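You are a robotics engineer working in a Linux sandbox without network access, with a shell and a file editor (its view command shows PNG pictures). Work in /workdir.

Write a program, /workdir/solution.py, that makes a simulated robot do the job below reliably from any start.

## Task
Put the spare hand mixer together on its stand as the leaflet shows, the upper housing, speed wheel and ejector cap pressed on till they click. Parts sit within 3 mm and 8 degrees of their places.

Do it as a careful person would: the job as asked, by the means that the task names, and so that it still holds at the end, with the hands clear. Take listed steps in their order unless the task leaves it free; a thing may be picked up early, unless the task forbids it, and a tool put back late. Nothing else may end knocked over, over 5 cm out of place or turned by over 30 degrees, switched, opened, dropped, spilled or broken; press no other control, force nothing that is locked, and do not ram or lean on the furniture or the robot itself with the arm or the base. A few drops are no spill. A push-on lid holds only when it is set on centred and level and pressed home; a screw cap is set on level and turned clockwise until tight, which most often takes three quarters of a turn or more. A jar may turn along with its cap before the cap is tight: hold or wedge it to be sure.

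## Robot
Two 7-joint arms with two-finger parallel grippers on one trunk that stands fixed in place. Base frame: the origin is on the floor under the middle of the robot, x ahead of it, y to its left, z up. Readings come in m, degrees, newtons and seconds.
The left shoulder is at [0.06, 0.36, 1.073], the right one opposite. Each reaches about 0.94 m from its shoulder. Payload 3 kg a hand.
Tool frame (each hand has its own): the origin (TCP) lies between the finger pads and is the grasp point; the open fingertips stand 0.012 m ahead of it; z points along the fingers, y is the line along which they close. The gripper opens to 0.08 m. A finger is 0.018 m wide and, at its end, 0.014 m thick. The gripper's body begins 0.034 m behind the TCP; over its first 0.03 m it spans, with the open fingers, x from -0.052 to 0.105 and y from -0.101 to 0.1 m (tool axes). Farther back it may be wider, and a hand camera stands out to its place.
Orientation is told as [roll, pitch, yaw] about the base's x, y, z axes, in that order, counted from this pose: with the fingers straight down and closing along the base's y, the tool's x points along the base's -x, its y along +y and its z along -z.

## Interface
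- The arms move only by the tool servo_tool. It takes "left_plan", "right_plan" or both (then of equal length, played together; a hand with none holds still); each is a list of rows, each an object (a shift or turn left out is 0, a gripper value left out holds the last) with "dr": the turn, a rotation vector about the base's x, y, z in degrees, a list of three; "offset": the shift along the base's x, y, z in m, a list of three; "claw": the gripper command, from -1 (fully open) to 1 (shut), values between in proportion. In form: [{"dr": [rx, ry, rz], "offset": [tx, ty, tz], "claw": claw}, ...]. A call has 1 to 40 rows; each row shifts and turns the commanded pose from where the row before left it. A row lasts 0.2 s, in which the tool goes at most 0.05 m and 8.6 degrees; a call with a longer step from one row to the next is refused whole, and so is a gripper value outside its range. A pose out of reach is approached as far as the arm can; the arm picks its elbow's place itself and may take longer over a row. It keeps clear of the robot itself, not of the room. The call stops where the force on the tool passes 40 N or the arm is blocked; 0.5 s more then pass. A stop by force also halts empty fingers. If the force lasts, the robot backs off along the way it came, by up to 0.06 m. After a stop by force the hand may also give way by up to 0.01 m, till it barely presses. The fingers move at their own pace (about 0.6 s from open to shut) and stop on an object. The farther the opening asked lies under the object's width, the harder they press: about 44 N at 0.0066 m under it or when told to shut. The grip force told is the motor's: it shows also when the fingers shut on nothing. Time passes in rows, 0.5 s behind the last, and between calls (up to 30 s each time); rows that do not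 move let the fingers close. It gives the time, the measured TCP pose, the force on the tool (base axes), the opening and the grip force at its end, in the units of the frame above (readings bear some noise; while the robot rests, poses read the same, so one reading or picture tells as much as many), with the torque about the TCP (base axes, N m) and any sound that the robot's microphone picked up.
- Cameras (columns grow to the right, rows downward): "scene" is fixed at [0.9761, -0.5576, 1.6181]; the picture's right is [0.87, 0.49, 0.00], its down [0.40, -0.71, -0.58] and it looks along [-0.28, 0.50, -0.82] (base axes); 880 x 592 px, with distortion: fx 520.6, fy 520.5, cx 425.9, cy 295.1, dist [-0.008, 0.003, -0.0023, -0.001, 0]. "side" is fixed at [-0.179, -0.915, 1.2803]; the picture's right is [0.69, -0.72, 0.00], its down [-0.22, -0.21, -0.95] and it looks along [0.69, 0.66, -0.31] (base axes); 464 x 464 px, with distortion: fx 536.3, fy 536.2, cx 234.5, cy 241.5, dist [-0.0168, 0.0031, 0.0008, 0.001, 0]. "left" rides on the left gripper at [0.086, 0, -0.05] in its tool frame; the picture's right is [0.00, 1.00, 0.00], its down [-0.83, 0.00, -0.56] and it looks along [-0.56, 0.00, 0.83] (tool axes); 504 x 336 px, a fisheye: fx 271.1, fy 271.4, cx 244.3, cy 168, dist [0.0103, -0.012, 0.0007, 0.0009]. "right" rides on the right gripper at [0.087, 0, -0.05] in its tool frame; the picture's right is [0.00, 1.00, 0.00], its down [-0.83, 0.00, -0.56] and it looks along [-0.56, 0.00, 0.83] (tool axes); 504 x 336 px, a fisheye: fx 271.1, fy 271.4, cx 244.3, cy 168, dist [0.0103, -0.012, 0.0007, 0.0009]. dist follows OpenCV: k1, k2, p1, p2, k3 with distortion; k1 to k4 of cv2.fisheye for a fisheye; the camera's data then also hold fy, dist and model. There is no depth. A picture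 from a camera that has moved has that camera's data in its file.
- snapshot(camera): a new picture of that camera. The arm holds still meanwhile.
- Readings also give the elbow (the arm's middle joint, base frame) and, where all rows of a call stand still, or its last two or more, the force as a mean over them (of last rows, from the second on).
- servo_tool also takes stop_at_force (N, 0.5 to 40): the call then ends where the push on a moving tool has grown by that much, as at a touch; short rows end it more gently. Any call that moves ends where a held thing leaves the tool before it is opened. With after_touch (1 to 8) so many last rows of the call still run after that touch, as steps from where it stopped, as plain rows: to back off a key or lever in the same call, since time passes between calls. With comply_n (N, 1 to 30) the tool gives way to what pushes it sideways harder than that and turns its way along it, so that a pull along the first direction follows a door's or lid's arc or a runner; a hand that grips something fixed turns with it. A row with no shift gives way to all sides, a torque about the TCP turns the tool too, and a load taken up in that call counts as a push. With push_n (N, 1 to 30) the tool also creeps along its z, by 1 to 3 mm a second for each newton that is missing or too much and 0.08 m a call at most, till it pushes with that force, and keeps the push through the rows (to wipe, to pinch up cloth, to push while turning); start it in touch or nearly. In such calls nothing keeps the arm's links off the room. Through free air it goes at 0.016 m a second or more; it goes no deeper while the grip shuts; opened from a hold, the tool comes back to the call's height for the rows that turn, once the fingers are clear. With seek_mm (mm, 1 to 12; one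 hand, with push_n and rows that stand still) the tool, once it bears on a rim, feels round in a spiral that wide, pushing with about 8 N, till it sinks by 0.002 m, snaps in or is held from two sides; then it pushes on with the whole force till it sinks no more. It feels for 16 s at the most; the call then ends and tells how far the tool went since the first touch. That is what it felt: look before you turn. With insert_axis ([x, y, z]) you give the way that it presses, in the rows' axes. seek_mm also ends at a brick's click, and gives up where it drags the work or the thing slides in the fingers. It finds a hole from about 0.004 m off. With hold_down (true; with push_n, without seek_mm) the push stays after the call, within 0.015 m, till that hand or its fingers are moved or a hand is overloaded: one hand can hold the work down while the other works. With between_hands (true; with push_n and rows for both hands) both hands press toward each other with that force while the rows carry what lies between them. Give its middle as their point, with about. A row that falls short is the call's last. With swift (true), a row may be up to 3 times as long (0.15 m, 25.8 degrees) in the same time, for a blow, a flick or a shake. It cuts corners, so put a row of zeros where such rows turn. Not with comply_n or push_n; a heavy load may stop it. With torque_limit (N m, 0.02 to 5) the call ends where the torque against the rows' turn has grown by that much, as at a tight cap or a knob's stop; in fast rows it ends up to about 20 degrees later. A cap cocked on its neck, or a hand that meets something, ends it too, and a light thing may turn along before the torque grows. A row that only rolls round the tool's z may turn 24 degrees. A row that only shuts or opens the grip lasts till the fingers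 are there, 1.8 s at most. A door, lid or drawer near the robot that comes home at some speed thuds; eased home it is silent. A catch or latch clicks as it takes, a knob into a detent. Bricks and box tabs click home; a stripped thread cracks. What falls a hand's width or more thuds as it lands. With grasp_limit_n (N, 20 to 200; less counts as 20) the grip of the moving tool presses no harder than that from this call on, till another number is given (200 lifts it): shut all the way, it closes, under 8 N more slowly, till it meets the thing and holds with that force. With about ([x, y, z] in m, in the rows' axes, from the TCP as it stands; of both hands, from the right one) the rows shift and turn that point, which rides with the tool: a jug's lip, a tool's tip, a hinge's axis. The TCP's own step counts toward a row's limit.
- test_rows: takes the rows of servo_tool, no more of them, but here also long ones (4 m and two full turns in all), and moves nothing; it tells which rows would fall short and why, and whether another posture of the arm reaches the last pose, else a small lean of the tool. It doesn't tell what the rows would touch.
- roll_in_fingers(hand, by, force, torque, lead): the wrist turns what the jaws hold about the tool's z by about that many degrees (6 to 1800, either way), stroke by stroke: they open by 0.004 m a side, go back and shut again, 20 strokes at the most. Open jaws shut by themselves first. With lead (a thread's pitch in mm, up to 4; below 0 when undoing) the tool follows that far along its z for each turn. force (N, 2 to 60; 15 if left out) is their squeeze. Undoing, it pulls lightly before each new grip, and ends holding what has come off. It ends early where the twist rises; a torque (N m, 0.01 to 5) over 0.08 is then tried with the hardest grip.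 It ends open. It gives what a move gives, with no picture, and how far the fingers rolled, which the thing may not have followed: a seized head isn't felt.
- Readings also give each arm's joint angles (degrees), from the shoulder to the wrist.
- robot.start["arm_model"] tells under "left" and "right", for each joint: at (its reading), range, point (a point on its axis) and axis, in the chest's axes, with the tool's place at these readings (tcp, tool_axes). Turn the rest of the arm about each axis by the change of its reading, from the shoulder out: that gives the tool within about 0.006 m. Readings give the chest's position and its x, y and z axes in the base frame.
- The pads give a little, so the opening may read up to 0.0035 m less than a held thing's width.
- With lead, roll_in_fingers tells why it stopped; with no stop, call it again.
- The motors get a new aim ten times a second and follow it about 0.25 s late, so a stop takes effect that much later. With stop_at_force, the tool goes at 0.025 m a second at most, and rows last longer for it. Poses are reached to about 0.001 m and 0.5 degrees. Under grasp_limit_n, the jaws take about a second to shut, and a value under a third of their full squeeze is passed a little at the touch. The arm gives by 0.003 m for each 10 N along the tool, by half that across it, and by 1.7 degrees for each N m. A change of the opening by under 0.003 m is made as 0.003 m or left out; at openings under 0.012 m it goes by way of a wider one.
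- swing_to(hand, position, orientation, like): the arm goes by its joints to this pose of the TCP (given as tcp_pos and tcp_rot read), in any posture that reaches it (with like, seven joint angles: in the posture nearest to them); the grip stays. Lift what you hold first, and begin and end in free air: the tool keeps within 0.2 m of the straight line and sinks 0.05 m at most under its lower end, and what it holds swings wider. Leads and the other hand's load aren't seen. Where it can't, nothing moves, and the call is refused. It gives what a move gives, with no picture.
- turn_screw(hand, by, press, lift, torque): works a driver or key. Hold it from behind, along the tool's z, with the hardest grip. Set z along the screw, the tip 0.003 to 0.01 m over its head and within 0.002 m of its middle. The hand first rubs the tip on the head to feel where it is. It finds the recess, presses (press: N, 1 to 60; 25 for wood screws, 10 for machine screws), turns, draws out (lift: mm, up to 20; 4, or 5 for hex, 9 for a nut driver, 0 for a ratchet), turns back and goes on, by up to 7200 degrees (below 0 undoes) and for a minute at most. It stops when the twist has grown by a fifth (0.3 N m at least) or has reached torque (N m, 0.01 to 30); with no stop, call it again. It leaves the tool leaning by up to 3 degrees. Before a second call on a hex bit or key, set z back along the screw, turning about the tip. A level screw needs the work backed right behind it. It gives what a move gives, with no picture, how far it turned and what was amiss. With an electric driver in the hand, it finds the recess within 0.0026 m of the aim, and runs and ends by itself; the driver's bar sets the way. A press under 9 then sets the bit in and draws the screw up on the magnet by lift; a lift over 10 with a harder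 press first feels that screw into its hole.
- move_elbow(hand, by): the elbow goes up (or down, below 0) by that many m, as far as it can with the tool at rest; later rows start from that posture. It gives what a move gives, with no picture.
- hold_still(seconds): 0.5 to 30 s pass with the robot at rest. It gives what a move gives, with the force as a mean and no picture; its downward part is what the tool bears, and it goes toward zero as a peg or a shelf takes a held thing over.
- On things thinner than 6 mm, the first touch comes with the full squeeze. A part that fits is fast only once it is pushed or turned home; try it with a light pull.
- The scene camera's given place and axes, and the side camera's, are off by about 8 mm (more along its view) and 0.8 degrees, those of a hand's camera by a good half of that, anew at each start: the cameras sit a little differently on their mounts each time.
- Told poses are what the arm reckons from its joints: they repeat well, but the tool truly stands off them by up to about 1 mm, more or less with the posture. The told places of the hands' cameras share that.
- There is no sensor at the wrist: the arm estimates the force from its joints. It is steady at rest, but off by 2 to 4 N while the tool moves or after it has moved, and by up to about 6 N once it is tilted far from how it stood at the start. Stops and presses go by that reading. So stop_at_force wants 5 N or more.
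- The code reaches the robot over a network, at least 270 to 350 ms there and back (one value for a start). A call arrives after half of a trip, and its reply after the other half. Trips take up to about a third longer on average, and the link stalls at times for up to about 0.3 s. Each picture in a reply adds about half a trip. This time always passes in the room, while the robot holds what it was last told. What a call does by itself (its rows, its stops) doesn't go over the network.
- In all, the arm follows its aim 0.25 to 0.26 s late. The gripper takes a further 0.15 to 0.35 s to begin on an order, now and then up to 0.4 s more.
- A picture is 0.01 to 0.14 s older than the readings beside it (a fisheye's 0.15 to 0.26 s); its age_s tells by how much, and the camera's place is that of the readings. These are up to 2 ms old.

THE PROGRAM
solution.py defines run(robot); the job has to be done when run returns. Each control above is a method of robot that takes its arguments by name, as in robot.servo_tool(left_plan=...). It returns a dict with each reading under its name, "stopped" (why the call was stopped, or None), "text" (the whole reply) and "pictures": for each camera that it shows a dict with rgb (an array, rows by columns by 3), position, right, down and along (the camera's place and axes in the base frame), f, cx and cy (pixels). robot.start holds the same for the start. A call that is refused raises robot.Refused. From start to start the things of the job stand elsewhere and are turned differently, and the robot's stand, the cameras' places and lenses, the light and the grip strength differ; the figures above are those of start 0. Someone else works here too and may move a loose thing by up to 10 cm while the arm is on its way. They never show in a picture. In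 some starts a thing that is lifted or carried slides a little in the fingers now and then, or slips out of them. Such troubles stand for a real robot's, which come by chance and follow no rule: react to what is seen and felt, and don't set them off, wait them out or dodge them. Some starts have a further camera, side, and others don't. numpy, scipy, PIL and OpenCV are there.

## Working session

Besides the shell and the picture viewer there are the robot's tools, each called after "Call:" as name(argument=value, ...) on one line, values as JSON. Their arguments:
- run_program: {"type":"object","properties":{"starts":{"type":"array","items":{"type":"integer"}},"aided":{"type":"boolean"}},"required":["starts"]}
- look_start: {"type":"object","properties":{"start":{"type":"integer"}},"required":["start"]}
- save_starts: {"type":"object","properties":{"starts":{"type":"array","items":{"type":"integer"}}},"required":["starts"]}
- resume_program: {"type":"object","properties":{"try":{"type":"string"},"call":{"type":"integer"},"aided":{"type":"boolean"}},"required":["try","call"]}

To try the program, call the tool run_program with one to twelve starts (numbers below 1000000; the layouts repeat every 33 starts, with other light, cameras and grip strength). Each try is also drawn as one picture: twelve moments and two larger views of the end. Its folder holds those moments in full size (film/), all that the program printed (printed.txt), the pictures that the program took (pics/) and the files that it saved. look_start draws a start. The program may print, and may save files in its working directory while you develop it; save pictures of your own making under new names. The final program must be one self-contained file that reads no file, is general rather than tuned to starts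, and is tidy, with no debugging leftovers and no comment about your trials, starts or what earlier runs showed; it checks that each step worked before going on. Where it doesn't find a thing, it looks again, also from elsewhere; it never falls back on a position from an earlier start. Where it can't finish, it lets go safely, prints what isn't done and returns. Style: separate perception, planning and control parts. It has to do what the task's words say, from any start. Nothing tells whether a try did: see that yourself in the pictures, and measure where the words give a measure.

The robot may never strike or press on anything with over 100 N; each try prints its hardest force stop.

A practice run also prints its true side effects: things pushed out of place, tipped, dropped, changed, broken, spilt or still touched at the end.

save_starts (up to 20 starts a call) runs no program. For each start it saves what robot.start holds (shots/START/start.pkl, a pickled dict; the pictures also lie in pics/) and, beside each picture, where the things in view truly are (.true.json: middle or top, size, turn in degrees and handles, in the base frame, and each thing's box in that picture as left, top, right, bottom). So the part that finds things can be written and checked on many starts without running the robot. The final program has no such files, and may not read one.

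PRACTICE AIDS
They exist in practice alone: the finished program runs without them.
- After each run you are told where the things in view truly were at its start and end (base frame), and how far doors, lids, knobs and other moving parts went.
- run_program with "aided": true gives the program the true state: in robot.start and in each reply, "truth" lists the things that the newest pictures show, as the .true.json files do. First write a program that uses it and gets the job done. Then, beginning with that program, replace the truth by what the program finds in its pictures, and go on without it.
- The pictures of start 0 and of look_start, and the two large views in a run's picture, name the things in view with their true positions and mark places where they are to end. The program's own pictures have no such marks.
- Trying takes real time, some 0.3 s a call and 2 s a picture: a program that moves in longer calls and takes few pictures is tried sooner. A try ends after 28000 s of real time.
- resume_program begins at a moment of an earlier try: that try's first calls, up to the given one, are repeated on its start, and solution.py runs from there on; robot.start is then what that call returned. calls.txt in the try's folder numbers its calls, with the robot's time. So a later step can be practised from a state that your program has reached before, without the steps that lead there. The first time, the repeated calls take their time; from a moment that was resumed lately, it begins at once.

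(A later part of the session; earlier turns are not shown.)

Call:
run_program(starts=[1,2,3,5,7,9,10,25], aided=true)

```text
start 1: the program ran to its end; ended at 773 s after 307 calls; force stops 0; side effects: none; picture: runs/016_start1/film.png
truly, at the start (base frame, m): lower mixer housing middle [0.636, 0.214, 0.757], turned -100.0 degrees; worm wheel middle [0.785, 0.269, 0.77], turned -81.0 degrees; brush holder middle [0.598, -0.306, 0.758], turned -65.0 degrees; spare beater middle [0.854, 0.325, 0.819], turned -81.0 degrees; worm wheel middle [0.794, 0.21, 0.77], turned -81.0 degrees; brush holder middle [0.641, -0.345, 0.758], turned -114.0 degrees; spare beater middle [0.866, 0.246, 0.819], turned -81.0 degrees; mixer motor middle [0.637, 0.001, 0.758], turned -122.0 degrees; speed switch middle [0.642, -0.422, 0.759], turned -76.0 degrees; ejector yoke middle [0.651, -0.207, 0.752], turned -74.0 degrees; ejector spring middle [0.777, 0.323, 0.756], turned -81.0 degrees; upper mixer housing middle [0.848, -0.417, 0.791], turned -67.0 degrees; speed wheel middle [0.666, -0.309, 0.747], turned -75.0 degrees; ejector cap middle [0.713, -0.448, 0.749], turned -102.0 degrees; mixer stand middle [0.764, -0.106, 0.763], turned -90.0 degrees; drying board middle [0.828, 0.25, 0.756], turned -81.0 degrees
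truly, at the end (base frame, m): lower mixer housing middle [0.765, -0.09, 0.777], turned -90.0 degrees; worm wheel middle [0.782, -0.04, 0.788], turned -93.0 degrees; brush holder middle [0.745, -0.123, 0.782], turned -90.0 degrees; spare beater middle [0.795, -0.209, 0.831], turned -177.0 degrees; worm wheel middle [0.747, -0.04, 0.788], turned -129.0 degrees; brush holder middle [0.784, -0.124, 0.782], turned -90.0 degrees; spare beater middle [0.736, -0.21, 0.831], turned 180.0 degrees; mixer motor middle [0.765, -0.087, 0.782], turned -90.0 degrees; speed switch middle [0.765, -0.164, 0.783], turned -90.0 degrees; ejector yoke middle [0.765, -0.039, 0.81], turned -90.0 degrees; upper mixer housing middle [0.765, -0.09, 0.84], turned -90.0 degrees; speed wheel middle [0.765, -0.07, 0.889], turned 63.0 degrees; ejector cap middle [0.765, -0.034, 0.891], turned -102.0 degrees
 parent [0.53] err[ 0.8 -0.2  0.3] yaw-0 lean0/0
[224] pre [0.63] err[ 1.6  0.3 -0.1] yaw-1 lean0/2 [-0.5 -0.9  0.  -0.5 -0.4 -0.7]
[226] at part -0.12 [-0.3 -0.3 -0.4  0.1 -0.4 -0.2]
[227] gripped 44.00 [-0.4  0.  -0.1  0.   0.4  0. ]
[228]   taken err[ 1.6  0.2 -0.1] yaw-1 lean0/2
[231]   in hand [0.69] [ 0.8  0.2 -2.  -0.4 -1.  -0.5] err[0.3 0.6 0.3] yaw-1 lean1/2
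[231] handover 0.65 [ 0.1  1.  -0.1] [-1.   0.2 -0.1]
[234]   taker sees [0.53] [ 0.8 -0.3 -1.5  0.6 -0.2 -0.6] err[ 0.8 -1.4 -1.2] yaw-1 lean1/2
[243]   as taken 4.60 err[-0.2 -0.6 -1.1] yaw-1 lean0/2
[243]   loose [0.5] [ 0.4 -0.1  0.6  0.   0.7 -0. ] err[-0.2 -0.1 -0.5] yaw-1 lean1/2
[243]   in hand [0.5] [ 0.5 -0.1  0.1  0.   0.1 -0.1] err[-0.2 -0.4 -0.3] yaw-1 lean0/2
[245] down (0, 0) 23.54 planned 0.00 [-0.1 -1.  23.5  0.1  0.1 -0. ] [-0.3, 2.1, 0.6]
[248] down (-1.5, 0) 22.45 planned 0.00 [ 0.1 -0.2 22.4 -0.2 -0.2  0.1] [-1.3, 1.1, 0.1]
[251] down (1.5, 0) 24.55 planned 0.00 [ 0.2 -1.1 24.5 -0.3 -0.2  0.1] [0.1, -0.3, 1.5]
[254] down (0, 1.5) 0.05 planned 0.00 [ 0.8 -0.7  0.  -0.4  0.2  0.1] [0.0, 0.5, 0.2]
[258] seated 0.42 [ 0.9  4.1 -0.9  0.6 -0.3 -1.4] err[ 0.9  0.2 -1.2] yaw-5 lean1/3
[258] == beater 653.30
[261] pre [0.63] err[ 3.   0.  -0.2] yaw-0 lean0/2 [-0.1  0.3 -0.  -0.   0.1  4.7]
[263] at part 0.12 [-0.6  0.7 -0.3 -0.   0.  -0.3]
[264] gripped 44.00 [-0.5  0.   0.3  0.  -0.   0. ]
[265]   taken err[ 2.9  0.8 -0.2] yaw-1 lean0/2
[268]   in hand [0.66] [ 1.   0.1 -1.4  0.1 -1.  -0.1] err[-0.2 -0.8 -0.1] yaw-1 lean1/2
[268] handover 0.00 [-0.1  1.  -0. ] [-1.  0. -0.]
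[271]   taker sees [0.65] [ 1.  -0.7  0.2  0.6 -0.1  0.6] err[ 1.7 -2.2  0.1] yaw0 lean1/2
[280]   as taken 4.40 err[ 0.7 -2.   0.1] yaw0 lean0/2
[280]   loose [0.56] [ 1.3  0.   1.  -0.   1.2  0.2] err[ 0.8 -0.8  1.3] yaw0 lean1/2
[280]   in hand [0.54] [ 1.5  0.   0.   0.  -0.1  0.2] err[ 0.8 -1.3  1.6] yaw0 lean0/2
[283] down (0, 0) 27.40 planned 0.00 [ 0.1  0.5 27.4  0.1  0.   0.2] [1.0, 1.5, 0.7]
[287] down (-1.5, 0) 24.99 planned 0.00 [ 0.4 -1.4 25.   0.   0.  -0.3] [0.1, -0.6, 2.2]
[292] down (1.5, 0) 27.71 planned 0.00 [-0.7  0.6 27.7 -0.3 -0.1 -0.2] [1.0, 1.0, 1.0]
[295] down (0, 1.5) 27.30 planned 0.00 [ 0.2 -0.5 27.3  0.1  0.   0.3] [0.5, 0.9, 1.0]
[298] down (0, -1.5) 27.39 planned 0.00 [ 0.1 -0.2 27.4  0.1  0.   0.2] [0.6, 1.1, 0.9]
[302] down (-3, 0) 1.60 planned 0.00 [ 0.  -0.8  1.6 -0.3 -0.1  0.3] [0.1, 2.4, 0.7]
[306] seated 0.56 [ 0.5  1.  -1.1  0.1  1.5  0.3] err[ 1.5 -0.5 -1.4] yaw0 lean2/2

start 2: the program ran to its end; ended at 269 s after 101 calls; force stops 0; side effects: none; picture: runs/016_start2/film.png
truly, at the start (base frame, m): lower mixer housing middle [0.674, 0.229, 0.757], turned -78.0 degrees; worm wheel middle [0.8, 0.24, 0.77], turned -82.0 degrees; brush holder middle [0.602, -0.298, 0.758], turned -77.0 degrees; spare beater middle [0.87, 0.296, 0.819], turned -82.0 degrees; worm wheel middle [0.808, 0.181, 0.77], turned -82.0 degrees; brush holder middle [0.723, -0.364, 0.758], turned -95.0 degrees; spare beater middle [0.881, 0.216, 0.819], turned -82.0 degrees; mixer motor middle [0.659, -0.005, 0.758], turned -99.0 degrees; speed switch middle [0.631, -0.476, 0.759], turned -75.0 degrees; ejector yoke middle [0.657, -0.288, 0.752], turned -111.0 degrees; ejector spring middle [0.792, 0.294, 0.756], turned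 -82.0 degrees; upper mixer housing middle [0.838, -0.422, 0.791], turned -90.0 degrees; speed wheel middle [0.776, -0.29, 0.747], turned -118.0 degrees; ejector cap middle [0.706, -0.438, 0.749], turned -92.0 degrees; mixer stand middle [0.764, -0.106, 0.763], turned -90.0 degrees; drying board middle [0.843, 0.221, 0.756], turned -82.0 degrees
truly, at the end (base frame, m): lower mixer housing middle [0.765, -0.091, 0.777], turned -90.0 degrees; worm wheel middle [0.783, -0.04, 0.788], turned -101.0 degrees; brush holder middle [0.785, -0.124, 0.782], turned -90.0 degrees; spare beater middle [0.87, 0.296, 0.819], turned -82.0 degrees; worm wheel middle [0.748, -0.04, 0.788], turned -127.0 degrees; brush holder middle [0.723, -0.364, 0.758], turned -95.0 degrees; spare beater middle [0.881, 0.216, 0.819], turned -82.0 degrees; mixer motor middle [0.765, -0.088, 0.782], turned -90.0 degrees; speed switch middle [0.631, -0.476, 0.759], turned -75.0 degrees; ejector yoke middle [0.657, -0.288, 0.752], turned -111.0 degrees; ejector spring middle [0.792, 0.294, 0.756], turned -82.0 degrees; upper mixer housing middle [0.838, -0.422, 0.791], turned -90.0 degrees; speed wheel middle [0.776, -0.29, 0.747], turned -118.0 degrees; ejector cap middle [0.706, -0.438, 0.749], turned -92.0 degrees; mixer stand middle [0.764, -0.106, 0.763], turned -90.0 degrees; leaflet middle [1.017, -0.233, 0.873], turned -90.0 degrees
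2] err[ 1.9  0.9 -0.8] yaw-1 lean1/0
[46] == worm wheel 143.70
[49] pre [0.7] err[ 0.8  0.9 -0.2] yaw0 lean0/0 [ 0.1  1.2  0.  -0.1 -0.1  2.2]
[51] at part -0.21 [ 0.3  0.5  0.1 -0.3  0.2  0.3]
[52] gripped 11.70 [ 0.5  0.  -0.1  0.  -0.4  0. ]
[53]   taken err[ 0.7  1.1 -0.2] yaw0 lean0/0
[56]   as taken 11.70 err[ 1.5  0.4 -0.9] yaw0 lean1/1
[56]   loose [0.68] [ 1.5  0.1 -1.   0.  -0.7  0.1] err[ 0.3  0.2 -0.6] yaw0 lean1/1
[56]   in hand [0.63] [ 1.   0.1 -0.6 -0.  -0.9  0. ] err[ 0.9  0.3 -0.7] yaw0 lean1/1
[56] parent [0.47] err[ 1.2  1.6 -0.2] yaw1 lean0/0
[58] down (0, 0) 0.44 planned 3.00 [-0.1 -0.4  0.4  0.1  0.1  0.1] [-0.6, -0.5, 5.6]
[62] seated 0.67 [ 0.3 -0.6  0.4  0.4 -0.2 -0.5] err[0.9 0.7 0.2] yaw0 lean0/0
[62] == worm wheel 185.10
[64] pre [0.67] err[ 0.7  0.1 -0.2] yaw0 lean0/0 [-0.9  0.6 -0.  -0.2  0.2  2.6]
[67] at part -0.33 [ 0.2  0.1 -0.3 -0.2  0.  -0. ]
[68] gripped 12.10 [ 0.1  0.  -0.2  0.  -0.2  0. ]
[69]   taken err[-0.2  0.9 -0.2] yaw0 lean0/0
[72]   as taken 12.10 err[-0.   0.7 -0.4] yaw0 lean0/1
[72]   loose [0.62] [-0.4 -0.  -0.1 -0.2  1.5  0.1] err[ 0.1  0.7 -0.4] yaw0 lean1/1
[72]   in hand [0.62] [-0.2  0.  -0.2 -0.  -0.   0. ] err[ 0.2  0.7 -0.3] yaw0 lean0/1
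[72] parent [0.56] err[ 0.5  0.8 -0.2] yaw-0 lean0/0
[76] down (0, 0) 9.44 planned 0.00 [-0.1 -0.2  9.4 -0.1 -0.2 -0.3] [-0.3, 0.0, -0.3]
[81] down (-1.5, 0) 0.23 planned 0.00 [ 0.4  0.4  0.2 -0.2  0.1 -0.3] [0.2, -1.1, 6.3]
[85] seated 0.51 [-0.1 -0.5  0.2 -0.  -0.2 -0. ] err[ 0.4 -0.1 -0.1] yaw0 lean0/0
[85] == brush holder 225.90
[88] pre [0.92, 0.5] err[ 1.7  0.1 -0. ] yaw1 lean0/0 [ 0.4  1.  -0.   0.  -0.   1.1]
[90] at part 0.23 [ 0.  -0.3  0.2 -0.   0.1  0.1]
[91] gripped 13.30 [-0.3  0.   0.2  0.  -0.   0. ]
[92]   taken err[-0.4  0.1 -0. ] yaw-0 lean0/0
[95]   as taken 13.30 err[-0.5 -0.3 -0.5] yaw0 lean0/0
[95]   loose [0.76] [ 0.1 -0.   0.3  0.1 -1.6 -0.1] err[-0.4 -0.1 -0.5] yaw0 lean2/0
[95]   in hand [0.75] [-0.6 -0.1  0.4  0.  -0.3 -0. ] err[-0.4  0.1 -0.7] yaw0 lean0/0
[95] parent [0.64] err[ 1.5  0.9 -0.2] yaw-0 lean0/0
[97] down (0, 0) 3.49 planned 7.00 [ 0.1  0.3  3.5  0.1 -0.  -0.2] [0.6, -2.4, 1.0]
[101] seated 0.71 [ 0.3  0.3 -0.4 -0.1  0.  -0.1] err[ 0.8  0.1 -0.6] yaw-0 lean0/0
[101] == brush holder 268.20
brush holder: no hand can take the brush holder where it is
brush holder: no hand can take the brush holder where it is
brush holder: no hand can take the brush holder where it is
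Not finished: the brush holder could not be put in place.

start 3: the program ran to its end; ended at 370 s after 128 calls; force stops 0; side effects: none; picture: runs/016_start3/film.png
truly, at the start (base frame, m): lower mixer housing middle [0.617, 0.131, 0.757], turned -96.0 degrees; worm wheel middle [0.775, 0.224, 0.77], turned -79.0 degrees; brush holder middle [0.69, -0.262, 0.758], turned -72.0 degrees; spare beater middle [0.842, 0.283, 0.819], turned -79.0 degrees; worm wheel middle [0.787, 0.165, 0.77], turned -79.0 degrees; brush holder middle [0.657, -0.278, 0.758], turned -58.0 degrees; spare beater middle [0.858, 0.204, 0.819], turned -79.0 degrees; mixer motor middle [0.63, -0.129, 0.758], turned -72.0 degrees; speed switch middle [0.599, -0.354, 0.759], turned -55.0 degrees; ejector yoke middle [0.603, -0.229, 0.752], turned -106.0 degrees; ejector spring middle [0.765, 0.278, 0.756], turned -79.0 degrees; upper mixer housing middle [0.865, -0.358, 0.791], turned -92.0 degrees; speed wheel middle [0.709, -0.343, 0.747], turned -75.0 degrees; ejector cap middle [0.774, -0.42, 0.749], turned -62.0 degrees; mixer stand middle [0.764, -0.106, 0.763], turned -90.0 degrees; drying board middle [0.819, 0.207, 0.756], turned -79.0 degrees
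truly, at the end (base frame, m): lower mixer housing middle [0.765, -0.09, 0.777], turned -90.0 degrees; worm wheel middle [0.782, -0.04, 0.788], turned -94.0 degrees; brush holder middle [0.67, -0.268, 0.747], turned -73.0 degrees; spare beater middle [0.842, 0.283, 0.819], turned -79.0 degrees; worm wheel middle [0.747, -0.04, 0.788], turned -73.0 degrees; brush holder middle [0.784, -0.123, 0.782], turned 91.0 degrees; spare beater middle [0.858, 0.204, 0.819], turned -79.0 degrees; mixer motor middle [0.764, -0.087, 0.782], turned -90.0 degrees; speed switch middle [0.599, -0.354, 0.759], turned -55.0 degrees; ejector yoke middle [0.603, -0.229, 0.752], turned -106.0 degrees; ejector spring middle [0.765, 0.278, 0.756], turned -79.0 degrees; upper mixer housing middle [0.865, -0.358, 0.791], turned -92.0 degrees; speed wheel middle [0.709, -0.343, 0.747], turned -75.0 degrees; ejector cap middle [0.774, -0.42, 0.749], turned -62.0 degrees; mixer stand middle [0.764, -0.106, 0.763], turned -90.0 degrees
0. ]
[75]   taken err[-0.8 -0.3 -0.2] yaw0 lean0/1
[78]   as taken 11.80 err[-0.7 -0.3 -0. ] yaw0 lean0/1
[78]   loose [0.62] [-1.2 -0.   0.4 -0.2  2.9  0.2] err[-0.1 -0.3  0.2] yaw0 lean3/1
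[78]   in hand [0.6] [-1.1 -0.1  0.3  0.  -0.   0. ] err[ 0.5 -0.4  0.3] yaw0 lean0/1
[78] parent [0.48] err[ 0.7  0.5 -0.2] yaw-0 lean0/0
[80] down (0, 0) 0.42 planned 0.00 [ 0.  -0.3  0.4 -0.1 -0.4  0.3] [1.0, 1.2, 2.2]
[84] seated 0.62 [-0.  -0.8  0.2 -0.2 -0.3 -0.4] err[-0.7  0.2 -0.1] yaw0 lean0/0
[84] == brush holder 233.80
[87] pre [0.83, 0.47] err[-1.3  1.5 -0. ] yaw-1 lean0/0 [-1.3  2.  -0.   0.   0.   0.2]
[91] at part 10.02 [ 1.1 -1.   9.9  0.1  0.3  0.2]
brush holder: the fingers met something over the brush holder
[94] pre [0.81, 0.53] err[-1.5 -0.5 -0. ] yaw-2 lean0/0 [-0.2 -2.  -0.  -0.  -0.  -1. ]
[97] at part 0.22 [ 0.2 -0.   0.2 -0.3 -0.3 -0.3]
[98] gripped 13.00 [0.2 0.  0.4 0.  0.4 0. ]
[99]   taken err[-0.3 -0.4 -0. ] yaw-1 lean0/1
[103]   as taken 13.00 err[-0.8 -0.3 -0.6] yaw0 lean0/1
[103]   loose [0.78] [-0.7  0.   0.4 -0.3  0.9  0. ] err[-0.9  0.4 -0.7] yaw0 lean1/1
[103]   in hand [0.77] [-0.4  0.2  0.4 -0.   0.4  0. ] err[-0.9  0.3 -0.6] yaw0 lean0/1
[103] parent [0.52] err[-0.4  1.2 -0.2] yaw0 lean0/0
[105] down (0, 0) 2.84 planned 7.00 [ 0.2  0.7  2.9  0.1 -0.1  0.1] [0.6, -0.9, 0.4]
[109] seated 0.69 [-1.  -0.1 -0.1  0.2 -0.5  0.1] err[-0.5  0.5 -0.4] yaw-1 lean0/0
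[109] == brush holder 307.00
[111] pre [0.84, 0.45] err[-1.5  1.6 -0. ] yaw-1 lean0/0 [-0.2  2.1 -0.   0.   0.  -2.1]
[113] at part 0.10 [ 0.  -0.2  0.1  0.1  0.1  0.2]
[114] gripped 13.00 [-0.3  0.   0.3  0.   0.1  0. ]
[115]   taken err[-0.6  1.6 -0. ] yaw0 lean0/1
    [116] STOP stopped in row 5 (right hand): the held thing left the tool; the commanded pose is now the measured one
brush holder: the brush holder has slipped out of the fingers
   truth [([0.67, -0.268, 0.747], -73.0, 90), ([0.784, -0.123, 0.782], 91.0, 0)] tcp [array([ 429.3,  429.2, 1020.4]), array([ 689.4, -260.8,  802.8])]
[120] search [0.55, 0.48] err[-10.7  -3.9  11. ] yaw-5 lean0/90
[122] not there [0.3, 0.33] err[-10.7  -3.9  11. ] yaw-5 lean0/90
[124] search [0.49, 0.47] err[-10.9  -4.6  11. ] yaw-7 lean0/90
brush holder: the brush holder was not where it had been
[126] not there [0.28, 0.33] err[-10.9  -4.6  11. ] yaw-7 lean0/90
[128] search [0.5, 0.35] err[-6.3  2.5 11. ] yaw-7 lean0/90
brush holder: the brush holder was not where it had been
Not finished: the brush holder could not be put in place.

start 5: the program ran to its end; ended at 451 s after 178 calls; force stops 3, the hardest at 43 N; side effects: hm upper is still touched; picture: runs/016_start5/film.png
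truly, at the start (base frame, m): lower mixer housing middle [0.614, 0.129, 0.757], turned -93.0 degrees; worm wheel middle [0.785, 0.236, 0.77], turned -70.0 degrees; brush holder middle [0.639, -0.291, 0.758], turned -56.0 degrees; spare beater middle [0.842, 0.305, 0.819], turned -70.0 degrees; worm wheel middle [0.806, 0.18, 0.77], turned -70.0 degrees; brush holder middle [0.586, -0.283, 0.758], turned -122.0 degrees; spare beater middle [0.87, 0.23, 0.819], turned -70.0 degrees; mixer motor middle [0.61, -0.119, 0.758], turned -94.0 degrees; speed switch middle [0.662, -0.435, 0.759], turned -89.0 degrees; ejector yoke middle [0.61, -0.237, 0.752], turned -75.0 degrees; ejector spring middle [0.766, 0.288, 0.756], turned -70.0 degrees; upper mixer housing middle [0.884, -0.341, 0.791], turned -85.0 degrees; speed wheel middle [0.666, -0.182, 0.747], turned -54.0 degrees; ejector cap middle [0.749, -0.38, 0.749], turned -55.0 degrees; mixer stand middle [0.764, -0.106, 0.763], turned -90.0 degrees; drying board middle [0.831, 0.226, 0.756], turned -70.0 degrees
truly, at the end (base frame, m): lower mixer housing middle [0.765, -0.09, 0.777], turned -90.0 degrees; worm wheel middle [0.787, -0.039, 0.789], turned -91.0 degrees; brush holder middle [0.784, -0.123, 0.782], turned -90.0 degrees; spare beater middle [0.842, 0.305, 0.819], turned -70.0 degrees; worm wheel middle [0.751, -0.04, 0.791], turned -62.0 degrees; brush holder middle [0.745, -0.124, 0.782], turned -90.0 degrees; spare beater middle [0.87, 0.23, 0.819], turned -70.0 degrees; mixer motor middle [0.765, -0.087, 0.782], turned -91.0 degrees; speed switch middle [0.765, -0.164, 0.784], turned -90.0 degrees; ejector yoke middle [0.774, -0.04, 0.814], turned -87.0 degrees; ejector spring middle [0.775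, -0.041, 0.819], turned -117.0 degrees; upper mixer housing middle [0.76, -0.088, 0.863], turned -89.0 degrees; speed wheel middle [0.666, -0.182, 0.747], turned -54.0 degrees; ejector cap middle [0.749, -0.38, 0.749], turned -55.0 degrees; mixer stand middle [0.764, -0.106, 0.763], turned -90.0 degrees; leaflet middle [1.098, -0.094, 0.873], turned -93.0 degrees
eated 0.59 [ 0.3 -0.1  0.   0.5 -0.1 -0.3] err[ 0.5 -0.7  0. ] yaw-1 lean0/0
[140] == ejector spring 350.10
[143] pre [0.59] err[ 0.9 -0.4 -0.1] yaw0 lean0/0 [-0.2  0.5 -0.   0.   0.  -3.7]
[145] at part -0.02 [ 0.2 -0.5  0.  -0.1 -0.2 -0.1]
[146] gripped 12.20 [ 0.4  0.  -0.1  0.   0.3  0. ]
[147]   taken err[-0.1  0.5 -1.1] yaw0 lean0/0
[150]   as taken 12.20 err[ 0.2 -0.6 -1. ] yaw0 lean1/1
[150]   loose [0.68] [-3.4  0.1  1.6  0.1  2.9 -0. ] err[ 3.3 -2.4 -1.7] yaw0 lean3/1
[150]   in hand [0.56] [-0.8 -0.  -0.1 -0.   0.3  0. ] err[ 1.2 -1.2 -0.7] yaw0 lean1/1
[150] parent [0.69] err[ 0.1 -1.5  0. ] yaw-1 lean0/0
[152] down (0, 0) 0.10 planned 0.00 [ 0.  -0.5  0.1  0.  -0.1  0.1] [-3.0, 1.2, 4.7]
[156] seated 0.56 [ 0.3 -0.3 -0.5 -0.2 -0.5 -0.2] err[ 0.2 -1.  -1.1] yaw0 lean1/0
[156] == upper housing 392.70
[159] parent [0.48] err[ 0.7 -0.7 -0.2] yaw-0 lean0/0
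[161] pre [0.7, 0.47] err[-1.  -0.9  0.4] yaw0 lean0/0 [-3.1  1.2 -0.   0.   0.   0.6]
[163] at part 0.79 [-0.5  0.3  0.7 -0.  -0.   0.3]
[164] gripped 30.40 [0.2 0.  1.1 0.  0.  0. ]
[165]   taken err[10.7  0.2  1.4] yaw0 lean20/0
[168]   as taken 29.30 err[ 7.4 -3.3 -2.4] yaw-0 lean0/15
[168]   loose [0.17] [0.2 0.  1.1 0.  0.  0. ] err[ 7.4 -3.3 -2.4] yaw-0 lean0/15
[168]   in hand [0.17] [0.2 0.  1.1 0.  0.  0. ] err[ 7.4 -3.3 -2.4] yaw-0 lean0/15
    [170] STOP stopped in row 3 (right hand): the force on the tool passed its limit at 43 N (the readings are from after the stop); the commanded pose is now the measured one
upper housing: the right hand met something
[172]   as taken 28.70 err[ 7.2 -3.3 -2.3] yaw-0 lean0/13
[172]   loose [0.17] [0.2 0.  1.1 0.  0.  0. ] err[ 7.2 -3.3 -2.3] yaw-0 lean0/13
[172]   in hand [0.17] [0.2 0.  1.1 0.  0.  0. ] err[ 7.2 -3.3 -2.3] yaw-0 lean0/13
    [174] STOP stopped in row 3 (right hand): the force on the tool passed its limit at 43 N (the readings are from after the stop); the commanded pose is now the measured one
upper housing: the right hand met something
[176]   as taken 28.70 err[ 7.  -3.1 -2. ] yaw-0 lean0/13
[176]   loose [0.19] [0.2 0.  1.1 0.  0.  0. ] err[ 7.  -3.1 -2. ] yaw-0 lean0/13
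[176]   in hand [0.19] [0.2 0.  1.1 0.  0.  0. ] err[ 7.  -3.1 -2. ] yaw-0 lean0/13
    [178] STOP stopped in row 3 (right hand): the force on the tool passed its limit at 43 N (the readings are from after the stop); the commanded pose is now the measured one
upper housing: the right hand met something
Not finished: the upper housing could not be put in place.

start 7: the program ran to its end; ended at 808 s after 331 calls; force stops 0; side effects: none; picture: runs/016_start7/film.png
truly, at the start (base frame, m): lower mixer housing middle [0.658, 0.183, 0.757], turned -82.0 degrees; worm wheel middle [0.78, 0.223, 0.77], turned -99.0 degrees; brush holder middle [0.687, -0.356, 0.758], turned -67.0 degrees; spare beater middle [0.863, 0.255, 0.819], turned -99.0 degrees; worm wheel middle [0.77, 0.164, 0.77], turned -99.0 degrees; brush holder middle [0.604, -0.336, 0.758], turned -88.0 degrees; spare beater middle [0.85, 0.176, 0.819], turned -99.0 degrees; mixer motor middle [0.62, -0.019, 0.758], turned -110.0 degrees; speed switch middle [0.585, -0.389, 0.759], turned -86.0 degrees; ejector yoke middle [0.6, -0.145, 0.752], turned -102.0 degrees; ejector spring middle [0.789, 0.277, 0.756], turned -99.0 degrees; upper mixer housing middle [0.84, -0.422, 0.791], turned -89.0 degrees; speed wheel middle [0.668, -0.256, 0.747], turned -109.0 degrees; ejector cap middle [0.832, -0.295, 0.749], turned -113.0 degrees; mixer stand middle [0.764, -0.106, 0.763], turned -90.0 degrees; drying board middle [0.815, 0.192, 0.756], turned -99.0 degrees
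truly, at the end (base frame, m): lower mixer housing middle [0.765, -0.089, 0.777], turned -90.0 degrees; worm wheel middle [0.782, -0.039, 0.788], turned -101.0 degrees; brush holder middle [0.784, -0.122, 0.782], turned -90.0 degrees; spare beater middle [0.794, -0.208, 0.831], turned -177.0 degrees; worm wheel middle [0.747, -0.039, 0.788], turned -80.0 degrees; brush holder middle [0.745, -0.123, 0.782], turned -90.0 degrees; spare beater middle [0.736, -0.208, 0.831], turned 179.0 degrees; mixer motor middle [0.764, -0.086, 0.782], turned -90.0 degrees; speed switch middle [0.765, -0.163, 0.783], turned -90.0 degrees; ejector yoke middle [0.764, -0.038, 0.81], turned -90.0 degrees; ejector spring middle [0.764, -0.038, 0.815], turned -138.0 degrees; upper mixer housing middle [0.765, -0.089, 0.84], turned -90.0 degrees; speed wheel middle [0.765, -0.069, 0.889], turned 27.0 degrees; ejector cap middle [0.765, -0.033, 0.891], turned -94.0 degrees
0 lean0/1
[247] down (0, 0) 23.92 planned 0.00 [-0.5 -0.4 23.9 -0.1 -0.2  0. ] [-2.4, 3.8, -3.5]
[250] down (-1.5, 0) 1.61 planned 0.00 [-0.4  0.8  1.6 -0.1  0.3 -0. ] [-1.2, 2.9, -2.3]
[254] seated 0.41 [ 0.   0.7 -0.4 -0.1  0.3 -0.7] err[-0.3 -1.1 -0.6] yaw-4 lean0/2
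[254] == beater 644.30
[257] pre [0.66] err[ 0.9 -0.4 -0.1] yaw-1 lean0/2 [-1.7  0.5  0.  -0.5 -0.4  0.1]
[259] at part -0.15 [ 0.3  0.3 -0.   0.1 -0.4  0.1]
[260] gripped 44.00 [ 0.3  0.  -0.1  0.   0.4  0. ]
[261]   taken err[ 1.   0.1 -0.2] yaw-1 lean1/2
[264]   in hand [0.71] [ 0.6 -0.1 -0.5 -0.4  0.7 -0.7] err[-0.4  0.3  0.1] yaw-0 lean1/2
[264] handover 0.00 [-0.1  1.   0. ] [-1.  0. -0.]
[268]   taker sees [0.63] [-0.9 -1.4 -1.3  0.5  0.2  0.4] err[-1.  -1.7 -1.3] yaw0 lean1/2
[278]   as taken 4.40 err[-0.2 -1.4 -1.2] yaw0 lean0/1
[278]   loose [0.4] [ 1.3 -0.1  2.7 -0.4  1.5  0.1] err[-0.3  0.1  0.1] yaw-0 lean1/1
[278]   in hand [0.43] [ 2.2 -0.1  1.1 -0.2 -0.4  0.1] err[-0.3 -0.9  1. ] yaw0 lean1/1
[280] down (0, 0) 26.12 planned 0.00 [ 0.3 -0.9 26.1 -0.1 -0.2 -0.2] [-2.7, 3.3, -1.3]
[283] down (-1.5, 0) 24.56 planned 0.00 [ 0.1 -1.  24.5 -0.1 -0.2  0.3] [-1.7, 3.7, -1.2]
[287] down (1.5, 0) 27.35 planned 0.00 [ 0.6  0.  27.3 -0.2  0.1 -0.1] [-2.3, 4.1, -0.5]
[291] down (0, 1.5) 24.56 planned 0.00 [ 0.6 -1.3 24.5 -0.4 -0.1  0.3] [-1.9, 1.9, -1.2]
[295] down (0, -1.5) 26.56 planned 0.00 [-0.2 -1.  26.5  0.2 -0.1 -0.1] [-0.7, 2.2, -1.3]
[298] down (-3, 0) 23.94 planned 0.00 [-0.3  0.3 23.9 -0.3  0.   0.3] [-2.6, 4.5, -2.1]
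[302] down (3, 0) 27.45 planned 0.00 [ 0.2  0.1 27.4  0.1  0.2 -0. ] [-1.9, 3.0, -2.8]
beater: the beater stays 27.4 mm over its place
[307]   as taken 4.40 err[ 0.1 -1.2  0.9] yaw-0 lean0/1
[307]   loose [0.45] [ 1.3  0.1  3.5 -0.2  2.2 -0. ] err[0.2 0.3 0. ] yaw-0 lean2/1
[307]   in hand [0.45] [ 2.4  0.1  1.2 -0.2 -0.5 -0. ] err[ 0.2 -1.1  1.1] yaw-0 lean0/1
[309] down (0, 0) 25.65 planned 0.00 [ 0.4 -0.9 25.7 -0.3 -0.   0.1] [-3.5, 3.0, -1.5]
[313] down (-1.5, 0) 24.27 planned 0.00 [-0.3 -0.8 24.3 -0.2 -0.1  0.1] [-2.8, 3.4, -4.0]
[316] down (1.5, 0) 27.67 planned 0.00 [ 0.7  0.2 27.7 -0.   0.4  0.1] [-2.3, 3.4, -3.3]
[319] down (0, 1.5) 25.94 planned 0.00 [ 0.5 -0.7 26.   0.2 -0.4  0.1] [-2.2, 3.7, -1.3]
[323] down (0, -1.5) 25.95 planned 0.00 [-0.3 -0.3 26.  -0.2  0.2  0.1] [-3.0, 2.5, -1.5]
[326] down (-3, 0) 1.66 planned 0.00 [-0.3  0.4  1.7  0.3 -0.3  0.1] [-2.5, 2.9, -0.3]
[330] seated 0.55 [ 0.3 -1.1 -0.9  0.   0.7  0.2] err[-0.2 -1.1 -1.1] yaw0 lean1/0

start 9: the program ran to its end; ended at 877 s after 370 calls; force stops 0; side effects: none; picture: runs/016_start9/film.png
truly, at the start (base frame, m): lower mixer housing middle [0.641, 0.209, 0.757], turned -90.0 degrees; worm wheel middle [0.779, 0.197, 0.77], turned -100.0 degrees; brush holder middle [0.678, -0.25, 0.758], turned -101.0 degrees; spare beater middle [0.863, 0.228, 0.819], turned -100.0 degrees; worm wheel middle [0.768, 0.138, 0.77], turned -100.0 degrees; brush holder middle [0.595, -0.341, 0.758], turned -78.0 degrees; spare beater middle [0.849, 0.149, 0.819], turned -100.0 degrees; mixer motor middle [0.62, -0.014, 0.758], turned -90.0 degrees; speed switch middle [0.647, -0.453, 0.759], turned -102.0 degrees; ejector yoke middle [0.656, -0.122, 0.752], turned -114.0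 degrees; ejector spring middle [0.788, 0.251, 0.756], turned -100.0 degrees; upper mixer housing middle [0.849, -0.414, 0.791], turned -64.0 degrees; speed wheel middle [0.625, -0.22, 0.747], turned -79.0 degrees; ejector cap middle [0.671, -0.376, 0.749], turned -89.0 degrees; mixer stand middle [0.764, -0.106, 0.763], turned -90.0 degrees; drying board middle [0.814, 0.165, 0.756], turned -100.0 degrees
truly, at the end (base frame, m): lower mixer housing middle [0.765, -0.089, 0.777], turned -90.0 degrees; worm wheel middle [0.747, -0.039, 0.788], turned -72.0 degrees; brush holder middle [0.784, -0.123, 0.782], turned -90.0 degrees; spare beater middle [0.792, -0.211, 0.831], turned -174.0 degrees; worm wheel middle [0.782, -0.039, 0.788], turned -119.0 degrees; brush holder middle [0.745, -0.123, 0.782], turned -89.0 degrees; spare beater middle [0.735, -0.211, 0.831], turned 177.0 degrees; mixer motor middle [0.765, -0.086, 0.782], turned -90.0 degrees; speed switch middle [0.765, -0.163, 0.783], turned -90.0 degrees; ejector yoke middle [0.765, -0.04, 0.81], turned -90.0 degrees; ejector spring middle [0.764, -0.04, 0.815], turned -121.0 degrees; upper mixer housing middle [0.765, -0.089, 0.84], turned -90.0 degrees; speed wheel middle [0.765, -0.069, 0.889], turned 55.0 degrees; ejector cap middle [0.765, -0.033, 0.891], turned -82.0 degrees
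e [ 3.1  0.5 -0.5  0.3 -0.5 -0. ] [-7.1, -2.5, 27.9]
[289] seated 0.84 [ 0.2  0.   0.1 -0.3  0.  -0.2] err[-3.   1.  -0.5] yaw0 lean0/0
[289] == beater 669.80
[291] parent [0.53] err[ 1.8 -0.1  0.3] yaw-1 lean0/0
[294] pre [0.64] err[ 1.4 -0.4 -0.2] yaw-0 lean1/2 [-0.1 -0.4 -0.  -0.3 -0.3  0.3]
[296] at part 0.13 [ 0.3  0.8  0.3  0.   0.3 -0.4]
[297] gripped 44.00 [ 0.3  0.   0.3  0.  -0.3  0. ]
[298]   taken err[ 1.5  0.4 -0.2] yaw-1 lean1/2
[301]   in hand [0.68] [ 2.7 -0.   2.6 -0.4 -0.4 -0.3] err[-0.3 -1.   0.7] yaw-3 lean0/2
[301] handover 0.43 [ 0.1  1.  -0.1] [-1.   0.2 -0.1]
[305]   taker sees [0.6] [-1.4 -0.6 -2.   0.2  0.   2.5] err[-1.7 -1.9 -1.3] yaw-1 lean0/2
[314]   as taken 4.60 err[-0.2 -1.9 -1.1] yaw-7 lean0/2
[314]   loose [0.42] [ 2.1 -0.1  2.6  0.   1.9  0.1] err[0.1 0.5 0.4] yaw-7 lean2/2
[314]   in hand [0.4] [ 3.  -0.   0.4 -0.  -0.6 -0. ] err[-0.1 -0.7  1.5] yaw-7 lean0/2
[316] down (0, 0) 27.17 planned 0.00 [ 0.3 -1.3 27.2 -0.2  0.1 -0. ] [-2.8, -2.7, 2.0]
[319] down (-1.5, 0) 25.86 planned 0.00 [ 0.1 -0.9 25.9 -0.1  0.1  0.1] [-2.4, -2.3, 0.2]
[323] down (1.5, 0) 28.06 planned 0.00 [-0.2  0.4 28.1  0.   0.  -0. ] [-1.6, -1.5, 1.5]
[327] down (0, 1.5) 28.05 planned 0.00 [ 0.6  0.4 28.1  0.   0.  -0. ] [-1.6, -2.1, 0.3]
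[330] down (0, -1.5) 28.15 planned 0.00 [-0.2  0.1 28.2  0.   0.  -0.4] [-2.4, -1.8, 0.7]
[333] down (-3, 0) 2.15 planned 0.00 [-0.5 -0.3  2.2 -0.1  0.1  0.1] [-2.1, -2.6, 0.7]
[337] seated 0.49 [ 0.3 -1.1 -0.6  0.1  0.7  0.3] err[-0.8  1.4 -0.8] yaw-7 lean1/3
[337] == beater 781.50
[340] pre [0.63] err[ 1.  -0.2 -0.2] yaw-0 lean0/2 [-1.   0.5  0.   0.  -0.1  0. ]
[342] at part -0.37 [ 0.2 -0.5 -0.2 -0.1  0.1  0.1]
[343] gripped 44.00 [ 0.3  0.  -0.   0.   0.   0. ]
[344]   taken err[ 1.9 -0.6 -0.2] yaw-0 lean0/2
[347]   in hand [0.73] [ 1.   0.3 -0.6 -0.3 -0.4 -0.1] err[ 0.7 -0.7 -0.8] yaw-1 lean0/2
[347] handover 0.00 [-0.1  1.  -0. ] [-1.  0. -0.]
[351]   taker sees [0.72] [-1.2 -0.8 -1.4  0.4 -0.   0.4] err[-0.6 -2.  -2.2] yaw-0 lean0/2
[360]   as taken 4.40 err[ 0.1 -2.  -1.7] yaw0 lean0/2
[360]   loose [0.56] [ 2.1 -0.1  2.4 -0.1  2.5  0.3] err[0.1 0.2 0.5] yaw0 lean3/2
[360]   in hand [0.52] [ 3.   0.   0.  -0.1 -0.2  0.2] err[ 0.2 -1.2  1.4] yaw0 lean0/2
[362] down (0, 0) 27.53 planned 0.00 [ 0.5  0.5 27.5  0.1  0.1  0. ] [-1.2, -3.0, 0.9]
[365] down (-1.5, 0) 1.52 planned 0.00 [ 0.  -1.5  1.5  0.   0.2  0. ] [-3.4, -4.2, 1.7]
[369] seated 0.51 [ 0.  -1.6  0.4 -0.   0.7  0.7] err[-0.2  2.4  0.2] yaw3 lean1/3

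start 10: the program ran to its end; ended at 727 s after 294 calls; force stops 0; side effects: none; picture: runs/016_start10/film.png
truly, at the start (base frame, m): lower mixer housing middle [0.681, 0.209, 0.757], turned -108.0 degrees; worm wheel middle [0.807, 0.241, 0.77], turned -89.0 degrees; brush holder middle [0.677, -0.193, 0.758], turned -127.0 degrees; spare beater middle [0.883, 0.287, 0.819], turned -89.0 degrees; worm wheel middle [0.809, 0.181, 0.77], turned -89.0 degrees; brush holder middle [0.612, -0.336, 0.758], turned -85.0 degrees; spare beater middle [0.885, 0.207, 0.819], turned -89.0 degrees; mixer motor middle [0.633, -0.097, 0.758], turned -95.0 degrees; speed switch middle [0.6, -0.386, 0.759], turned -59.0 degrees; ejector yoke middle [0.658, -0.255, 0.752], turned -102.0 degrees; ejector spring middle [0.806, 0.296, 0.756], turned -89.0 degrees; upper mixer housing middle [0.831, -0.424, 0.791], turned -69.0 degrees; speed wheel middle [0.597, -0.29, 0.747], turned -95.0 degrees; ejector cap middle [0.722, -0.416, 0.749], turned -102.0 degrees; mixer stand middle [0.764, -0.106, 0.763], turned -90.0 degrees; drying board middle [0.848, 0.217, 0.756], turned -89.0 degrees
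truly, at the end (base frame, m): lower mixer housing middle [0.765, -0.089, 0.777], turned -90.0 degrees; worm wheel middle [0.747, -0.04, 0.788], turned -74.0 degrees; brush holder middle [0.745, -0.123, 0.782], turned -91.0 degrees; spare beater middle [0.792, -0.21, 0.831], turned -176.0 degrees; worm wheel middle [0.782, -0.039, 0.788], turned -77.0 degrees; brush holder middle [0.784, -0.122, 0.782], turned -90.0 degrees; spare beater middle [0.737, 0.083, 0.755], turned -57.0 degrees; mixer motor middle [0.765, -0.086, 0.782], turned -90.0 degrees; speed switch middle [0.765, -0.164, 0.783], turned -90.0 degrees; ejector yoke middle [0.764, -0.04, 0.81], turned -90.0 degrees; upper mixer housing middle [0.765, -0.089, 0.84], turned -90.0 degrees; speed wheel middle [0.765, -0.069, 0.889], turned -51.0 degrees; ejector cap middle [0.765, -0.033, 0.891], turned -108.0 degrees; drying board middle [0.848, 0.217, 0.756], turned -89.0 degrees; mixer stand middle [0.764, -0.106, 0.763], turned -90.0 degrees; leaflet middle [1.082, -0.206, 0.873], turned -72.0 degrees
1] [2.2, -1.3, 1.8]
[218] down (-1.5, 0) 1.57 planned 0.00 [ 0.9 -0.2  1.6 -0.   0.   0.1] [2.2, -0.5, 3.0]
    [219] heard: snap
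[220] pressed True [ 0.6 -0.8  0.4  0.2 -0.5  0.1] [-5.5, -4.9, 28.6]
[223] seated 0.93 [-0.3  0.3  0.3  0.   0.2  0. ] err[ 1.3  1.3 -0.5] yaw0 lean0/0
[223] == beater 556.30
[225] parent [0.59] err[ 1.  -0.1  0.3] yaw-0 lean0/0
[228] pre [0.69] err[ 1.9  0.6 -0.1] yaw1 lean1/2 [ 0.3  0.3  0.   0.  -0.6  0.6]
[230] at part 0.39 [-0.3 -0.2  0.3  0.1 -0.1 -0.1]
[231] gripped 44.00 [0.1 0.  0.5 0.  0.2 0. ]
[232]   taken err[ 1.9  0.4 -0.1] yaw0 lean1/2
[235]   in hand [0.71] [ 0.4  0.1 -0.8  0.  -0.1  0.1] err[ 0.  -0.5  0.1] yaw0 lean0/2
[235] handover 0.54 [ 0.1  1.  -0.1] [-1.   0.2 -0.1]
[238]   taker sees [0.69] [-1.8 -0.9 -2.3  0.5  0.3  0. ] err[-1.5 -2.  -2.2] yaw0 lean1/2
[249]   as taken 4.30 err[-0.6 -1.7 -1.4] yaw-1 lean0/3
[249]   loose [0.5] [ 1.7 -0.1  2.4  0.3  1.6 -0.1] err[-0.5 -0.4 -0. ] yaw-1 lean2/3
[249]   in hand [0.44] [ 1.6 -0.   1.2  0.2 -0.1 -0.2] err[-0.6 -1.  -0. ] yaw-1 lean0/3
[251] down (0, 0) 24.12 planned 0.00 [ 0.3 -1.6 24.1 -0.2 -0.2 -0.3] [-0.5, -3.5, 2.3]
[254] down (-1.5, 0) 22.33 planned 0.00 [ 0.1 -1.3 22.3 -0.2  0.3 -0.2] [0.6, -4.1, 2.6]
[258] down (1.5, 0) 25.93 planned 0.00 [ 1.5 -0.2 25.9  0.4  0.2 -0.2] [2.3, -2.0, 2.2]
[261] down (0, 1.5) 25.51 planned 0.00 [ 0.1  0.1 25.5 -0.1 -0.2 -0.2] [1.3, -1.8, 1.5]
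[266] down (0, -1.5) 25.71 planned 0.00 [ 1.   0.6 25.7  0.5  0.2 -0.2] [0.3, -1.0, 1.5]
[271] down (-3, 0) -0.28 planned 0.00 [ 0.  -0.4 -0.3 -0.   0.2  0.2] [-2.3, -2.7, 6.1]
[275] seated 0.45 [ 1.2 -2.2 -1.7 -0.5  0.4 -0.9] err[-1.   0.  -1.9] yaw-5 lean1/2
[275] == beater 672.90
[278] pre [0.73] err[ 1.4  0.3 -0.2] yaw3 lean0/2 [-0.4  1.1  0.  -0.1 -0.3  4.3]
[280] at part -0.66 [ 0.3  0.1 -0.6 -0.1 -0.4 -0.1]
[281] gripped 43.70 [-0.1  0.  -0.6  0.   0.4  0. ]
[282]   taken err[ 1.4  0.  -0.2] yaw3 lean0/2
    [284] STOP stopped in row 15 (left hand): the held thing left the tool; the commanded pose is now the measured one
beater: the beater has slipped out of the fingers
   truth [([0.792, -0.21, 0.831], -176.0, 2), ([0.737, 0.083, 0.755], -57.0, 87)] tcp [array([810.4, 143.5, 949.4]), array([ 430. , -429.9, 1019.4])]
[288] search [] None
[290] search [] None
[292] search [0.15] None
   truth [([0.792, -0.21, 0.831], -176.0, 2), ([0.737, 0.083, 0.755], -57.0, 87)] tcp [array([772.6,  99.4, 932.2]), array([ 429.9, -430.1, 1019.4])]
Not finished: the beater is not to be found.

start 25: the program ran to its end; ended at 723 s after 294 calls; force stops 0; side effects: none; picture: runs/016_start25/film.png
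truly, at the start (base frame, m): lower mixer housing middle [0.615, 0.11, 0.757], turned -94.0 degrees; worm wheel middle [0.766, 0.225, 0.77], turned -83.0 degrees; brush holder middle [0.676, -0.215, 0.758], turned -85.0 degrees; spare beater middle [0.837, 0.279, 0.819], turned -83.0 degrees; worm wheel middle [0.773, 0.165, 0.77], turned -83.0 degrees; brush holder middle [0.733, -0.353, 0.758], turned -83.0 degrees; spare beater middle [0.846, 0.199, 0.819], turned -83.0 degrees; mixer motor middle [0.647, -0.105, 0.758], turned -82.0 degrees; speed switch middle [0.653, -0.435, 0.759], turned -64.0 degrees; ejector yoke middle [0.596, -0.216, 0.752], turned -96.0 degrees; ejector spring middle [0.759, 0.279, 0.756], turned -83.0 degrees; upper mixer housing middle [0.908, -0.395, 0.791], turned -128.0 degrees; speed wheel middle [0.703, -0.287, 0.747], turned -118.0 degrees; ejector cap middle [0.782, -0.399, 0.749], turned -72.0 degrees; mixer stand middle [0.764, -0.106, 0.763], turned -90.0 degrees; drying board middle [0.808, 0.205, 0.756], turned -83.0 degrees
truly, at the end (base frame, m): lower mixer housing middle [0.765, -0.089, 0.777], turned -90.0 degrees; worm wheel middle [0.783, -0.039, 0.788], turned -99.0 degrees; brush holder middle [0.745, -0.123, 0.782], turned -90.0 degrees; spare beater middle [0.763, 0.143, 0.759], turned 167.0 degrees; worm wheel middle [0.748, -0.039, 0.788], turned -81.0 degrees; brush holder middle [0.785, -0.123, 0.782], turned -89.0 degrees; spare beater middle [0.846, 0.199, 0.819], turned -83.0 degrees; mixer motor middle [0.765, -0.086, 0.782], turned -90.0 degrees; speed switch middle [0.765, -0.163, 0.783], turned -91.0 degrees; ejector yoke middle [0.766, -0.039, 0.81], turned -90.0 degrees; upper mixer housing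 middle [0.765, -0.089, 0.84], turned -90.0 degrees; speed wheel middle [0.765, -0.069, 0.889], turned -13.0 degrees; ejector cap middle [0.765, -0.033, 0.891], turned -60.0 degrees; mixer stand middle [0.764, -0.106, 0.763], turned -90.0 degrees; drying board middle [0.808, 0.205, 0.756], turned -83.0 degrees; leaflet middle [1.043, 0.012, 0.873], turned -103.0 degrees
  0.   0.1 -0.  -0.1  0. ] err[-0.6  0.8 -0.8] yaw0 lean0/0
[222] parent [0.53] err[-0.7  1.7 -1. ] yaw-0 lean0/0
[226] down (0, 0) 6.77 planned 0.00 [-0.3  0.2  6.8  0.   0.3 -0.1] [0.2, -0.8, 4.0]
[229] down (-1.5, 0) 7.67 planned 0.00 [-0.  -0.   7.7 -0.4 -0.3 -0.1] [1.1, -0.8, 2.7]
[234] down (1.5, 0) 6.82 planned 0.00 [-0.1 -0.9  6.9  0.1 -0.2 -0.1] [0.2, 0.5, 4.5]
[239] down (0, 1.5) 5.97 planned 0.00 [ 0.1 -0.   6.   0.1 -0.2  0.4] [0.9, -0.6, 2.7]
[244] down (0, -1.5) 8.08 planned 0.00 [-0.3  0.1  8.1  0.1 -0.2  0.4] [0.3, -0.7, 6.3]
[247] down (-3, 0) 8.26 planned 0.00 [ 0.2 -0.   8.3  0.2 -0.1 -0.1] [0.0, -0.9, 2.6]
[250] down (3, 0) 8.57 planned 0.00 [-0.2 -0.   8.6 -0.3  0.2 -0.1] [0.3, -1.6, 5.4]
speed wheel: the speed wheel stays 8.6 mm over its place
[254]   as taken 20.00 err[-1.   1.  -0.4] yaw0 lean0/0
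[254]   loose [0.88] [-0.6  0.   0.2 -0.  -0.8  0. ] err[-1.1  1.1 -0.5] yaw0 lean1/0
[254]   in hand [0.88] [-0.5  0.   0.1 -0.  -0.1  0. ] err[-1.   1.  -0.4] yaw0 lean0/0
[254] parent [0.55] err[-0.6  2.2 -1.1] yaw-0 lean0/0
[258] down (0, 0) 7.01 planned 0.00 [-0.4  0.2  7.  -0.3  0.  -0.1] [-1.2, 0.4, 2.0]
[261] down (-1.5, 0) 7.90 planned 0.00 [ 0.  -0.2  7.9  0.2  0.1 -0.1] [-0.6, -0.7, 4.5]
[264] down (1.5, 0) 7.31 planned 0.00 [ 0.8 -0.4  7.3 -0.3  0.  -0.1] [0.6, -1.6, 4.3]
[267] down (0, 1.5) 1.80 planned 0.00 [-0.  -0.1  1.8  0.2  0.1  0.4] [0.4, -1.4, 4.1]
    [268] heard: snap
[269] pressed True [-0.1 -0.7  0.3  0.4 -0.5  0.3] [-6.1, -4.8, 28.6]
[272] seated 0.74 [-0.2 -0.1 -0.  -0.2 -0.   0.1] err[-0.4  1.5 -0.7] yaw0 lean0/0
[272] == beater 651.60
[274] parent [0.53] err[ 1.5 -0.2  0.3] yaw-0 lean0/0
[277] pre [0.54] err[ 0.2 -0.4 -0.2] yaw5 lean1/2 [-3.  -0.2  0.   0.2  0.7  5.7]
[279] at part 0.32 [-0.1  0.6 -0.2  0.1 -0.1  0.3]
[280] gripped 43.60 [-0.5  0.   0.3  0.  -0.1  0. ]
[281]   taken err[ 0.2 -0.4 -0.2] yaw5 lean1/2
    [283] STOP stopped in row 19 (left hand): the held thing left the tool; the commanded pose is now the measured one
    [283] heard: thud
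beater: the beater has slipped out of the fingers
   truth [([0.763, 0.143, 0.759], 167.0, 77), ([0.846, 0.199, 0.819], -83.0, 2)] tcp [array([ 700. ,   56.9, 1018.1]), array([ 430.6, -429.7, 1019.7])]
[288] search [] None
[290] search [0.17] None
[292] search [0.17] None
   truth [([0.763, 0.143, 0.759], 167.0, 77), ([0.846, 0.199, 0.819], -83.0, 2)] tcp [array([698.3,  53.9, 940.4]), array([ 430.4, -429.8, 1019.7])]
Not finished: the beater is not to be found.
```

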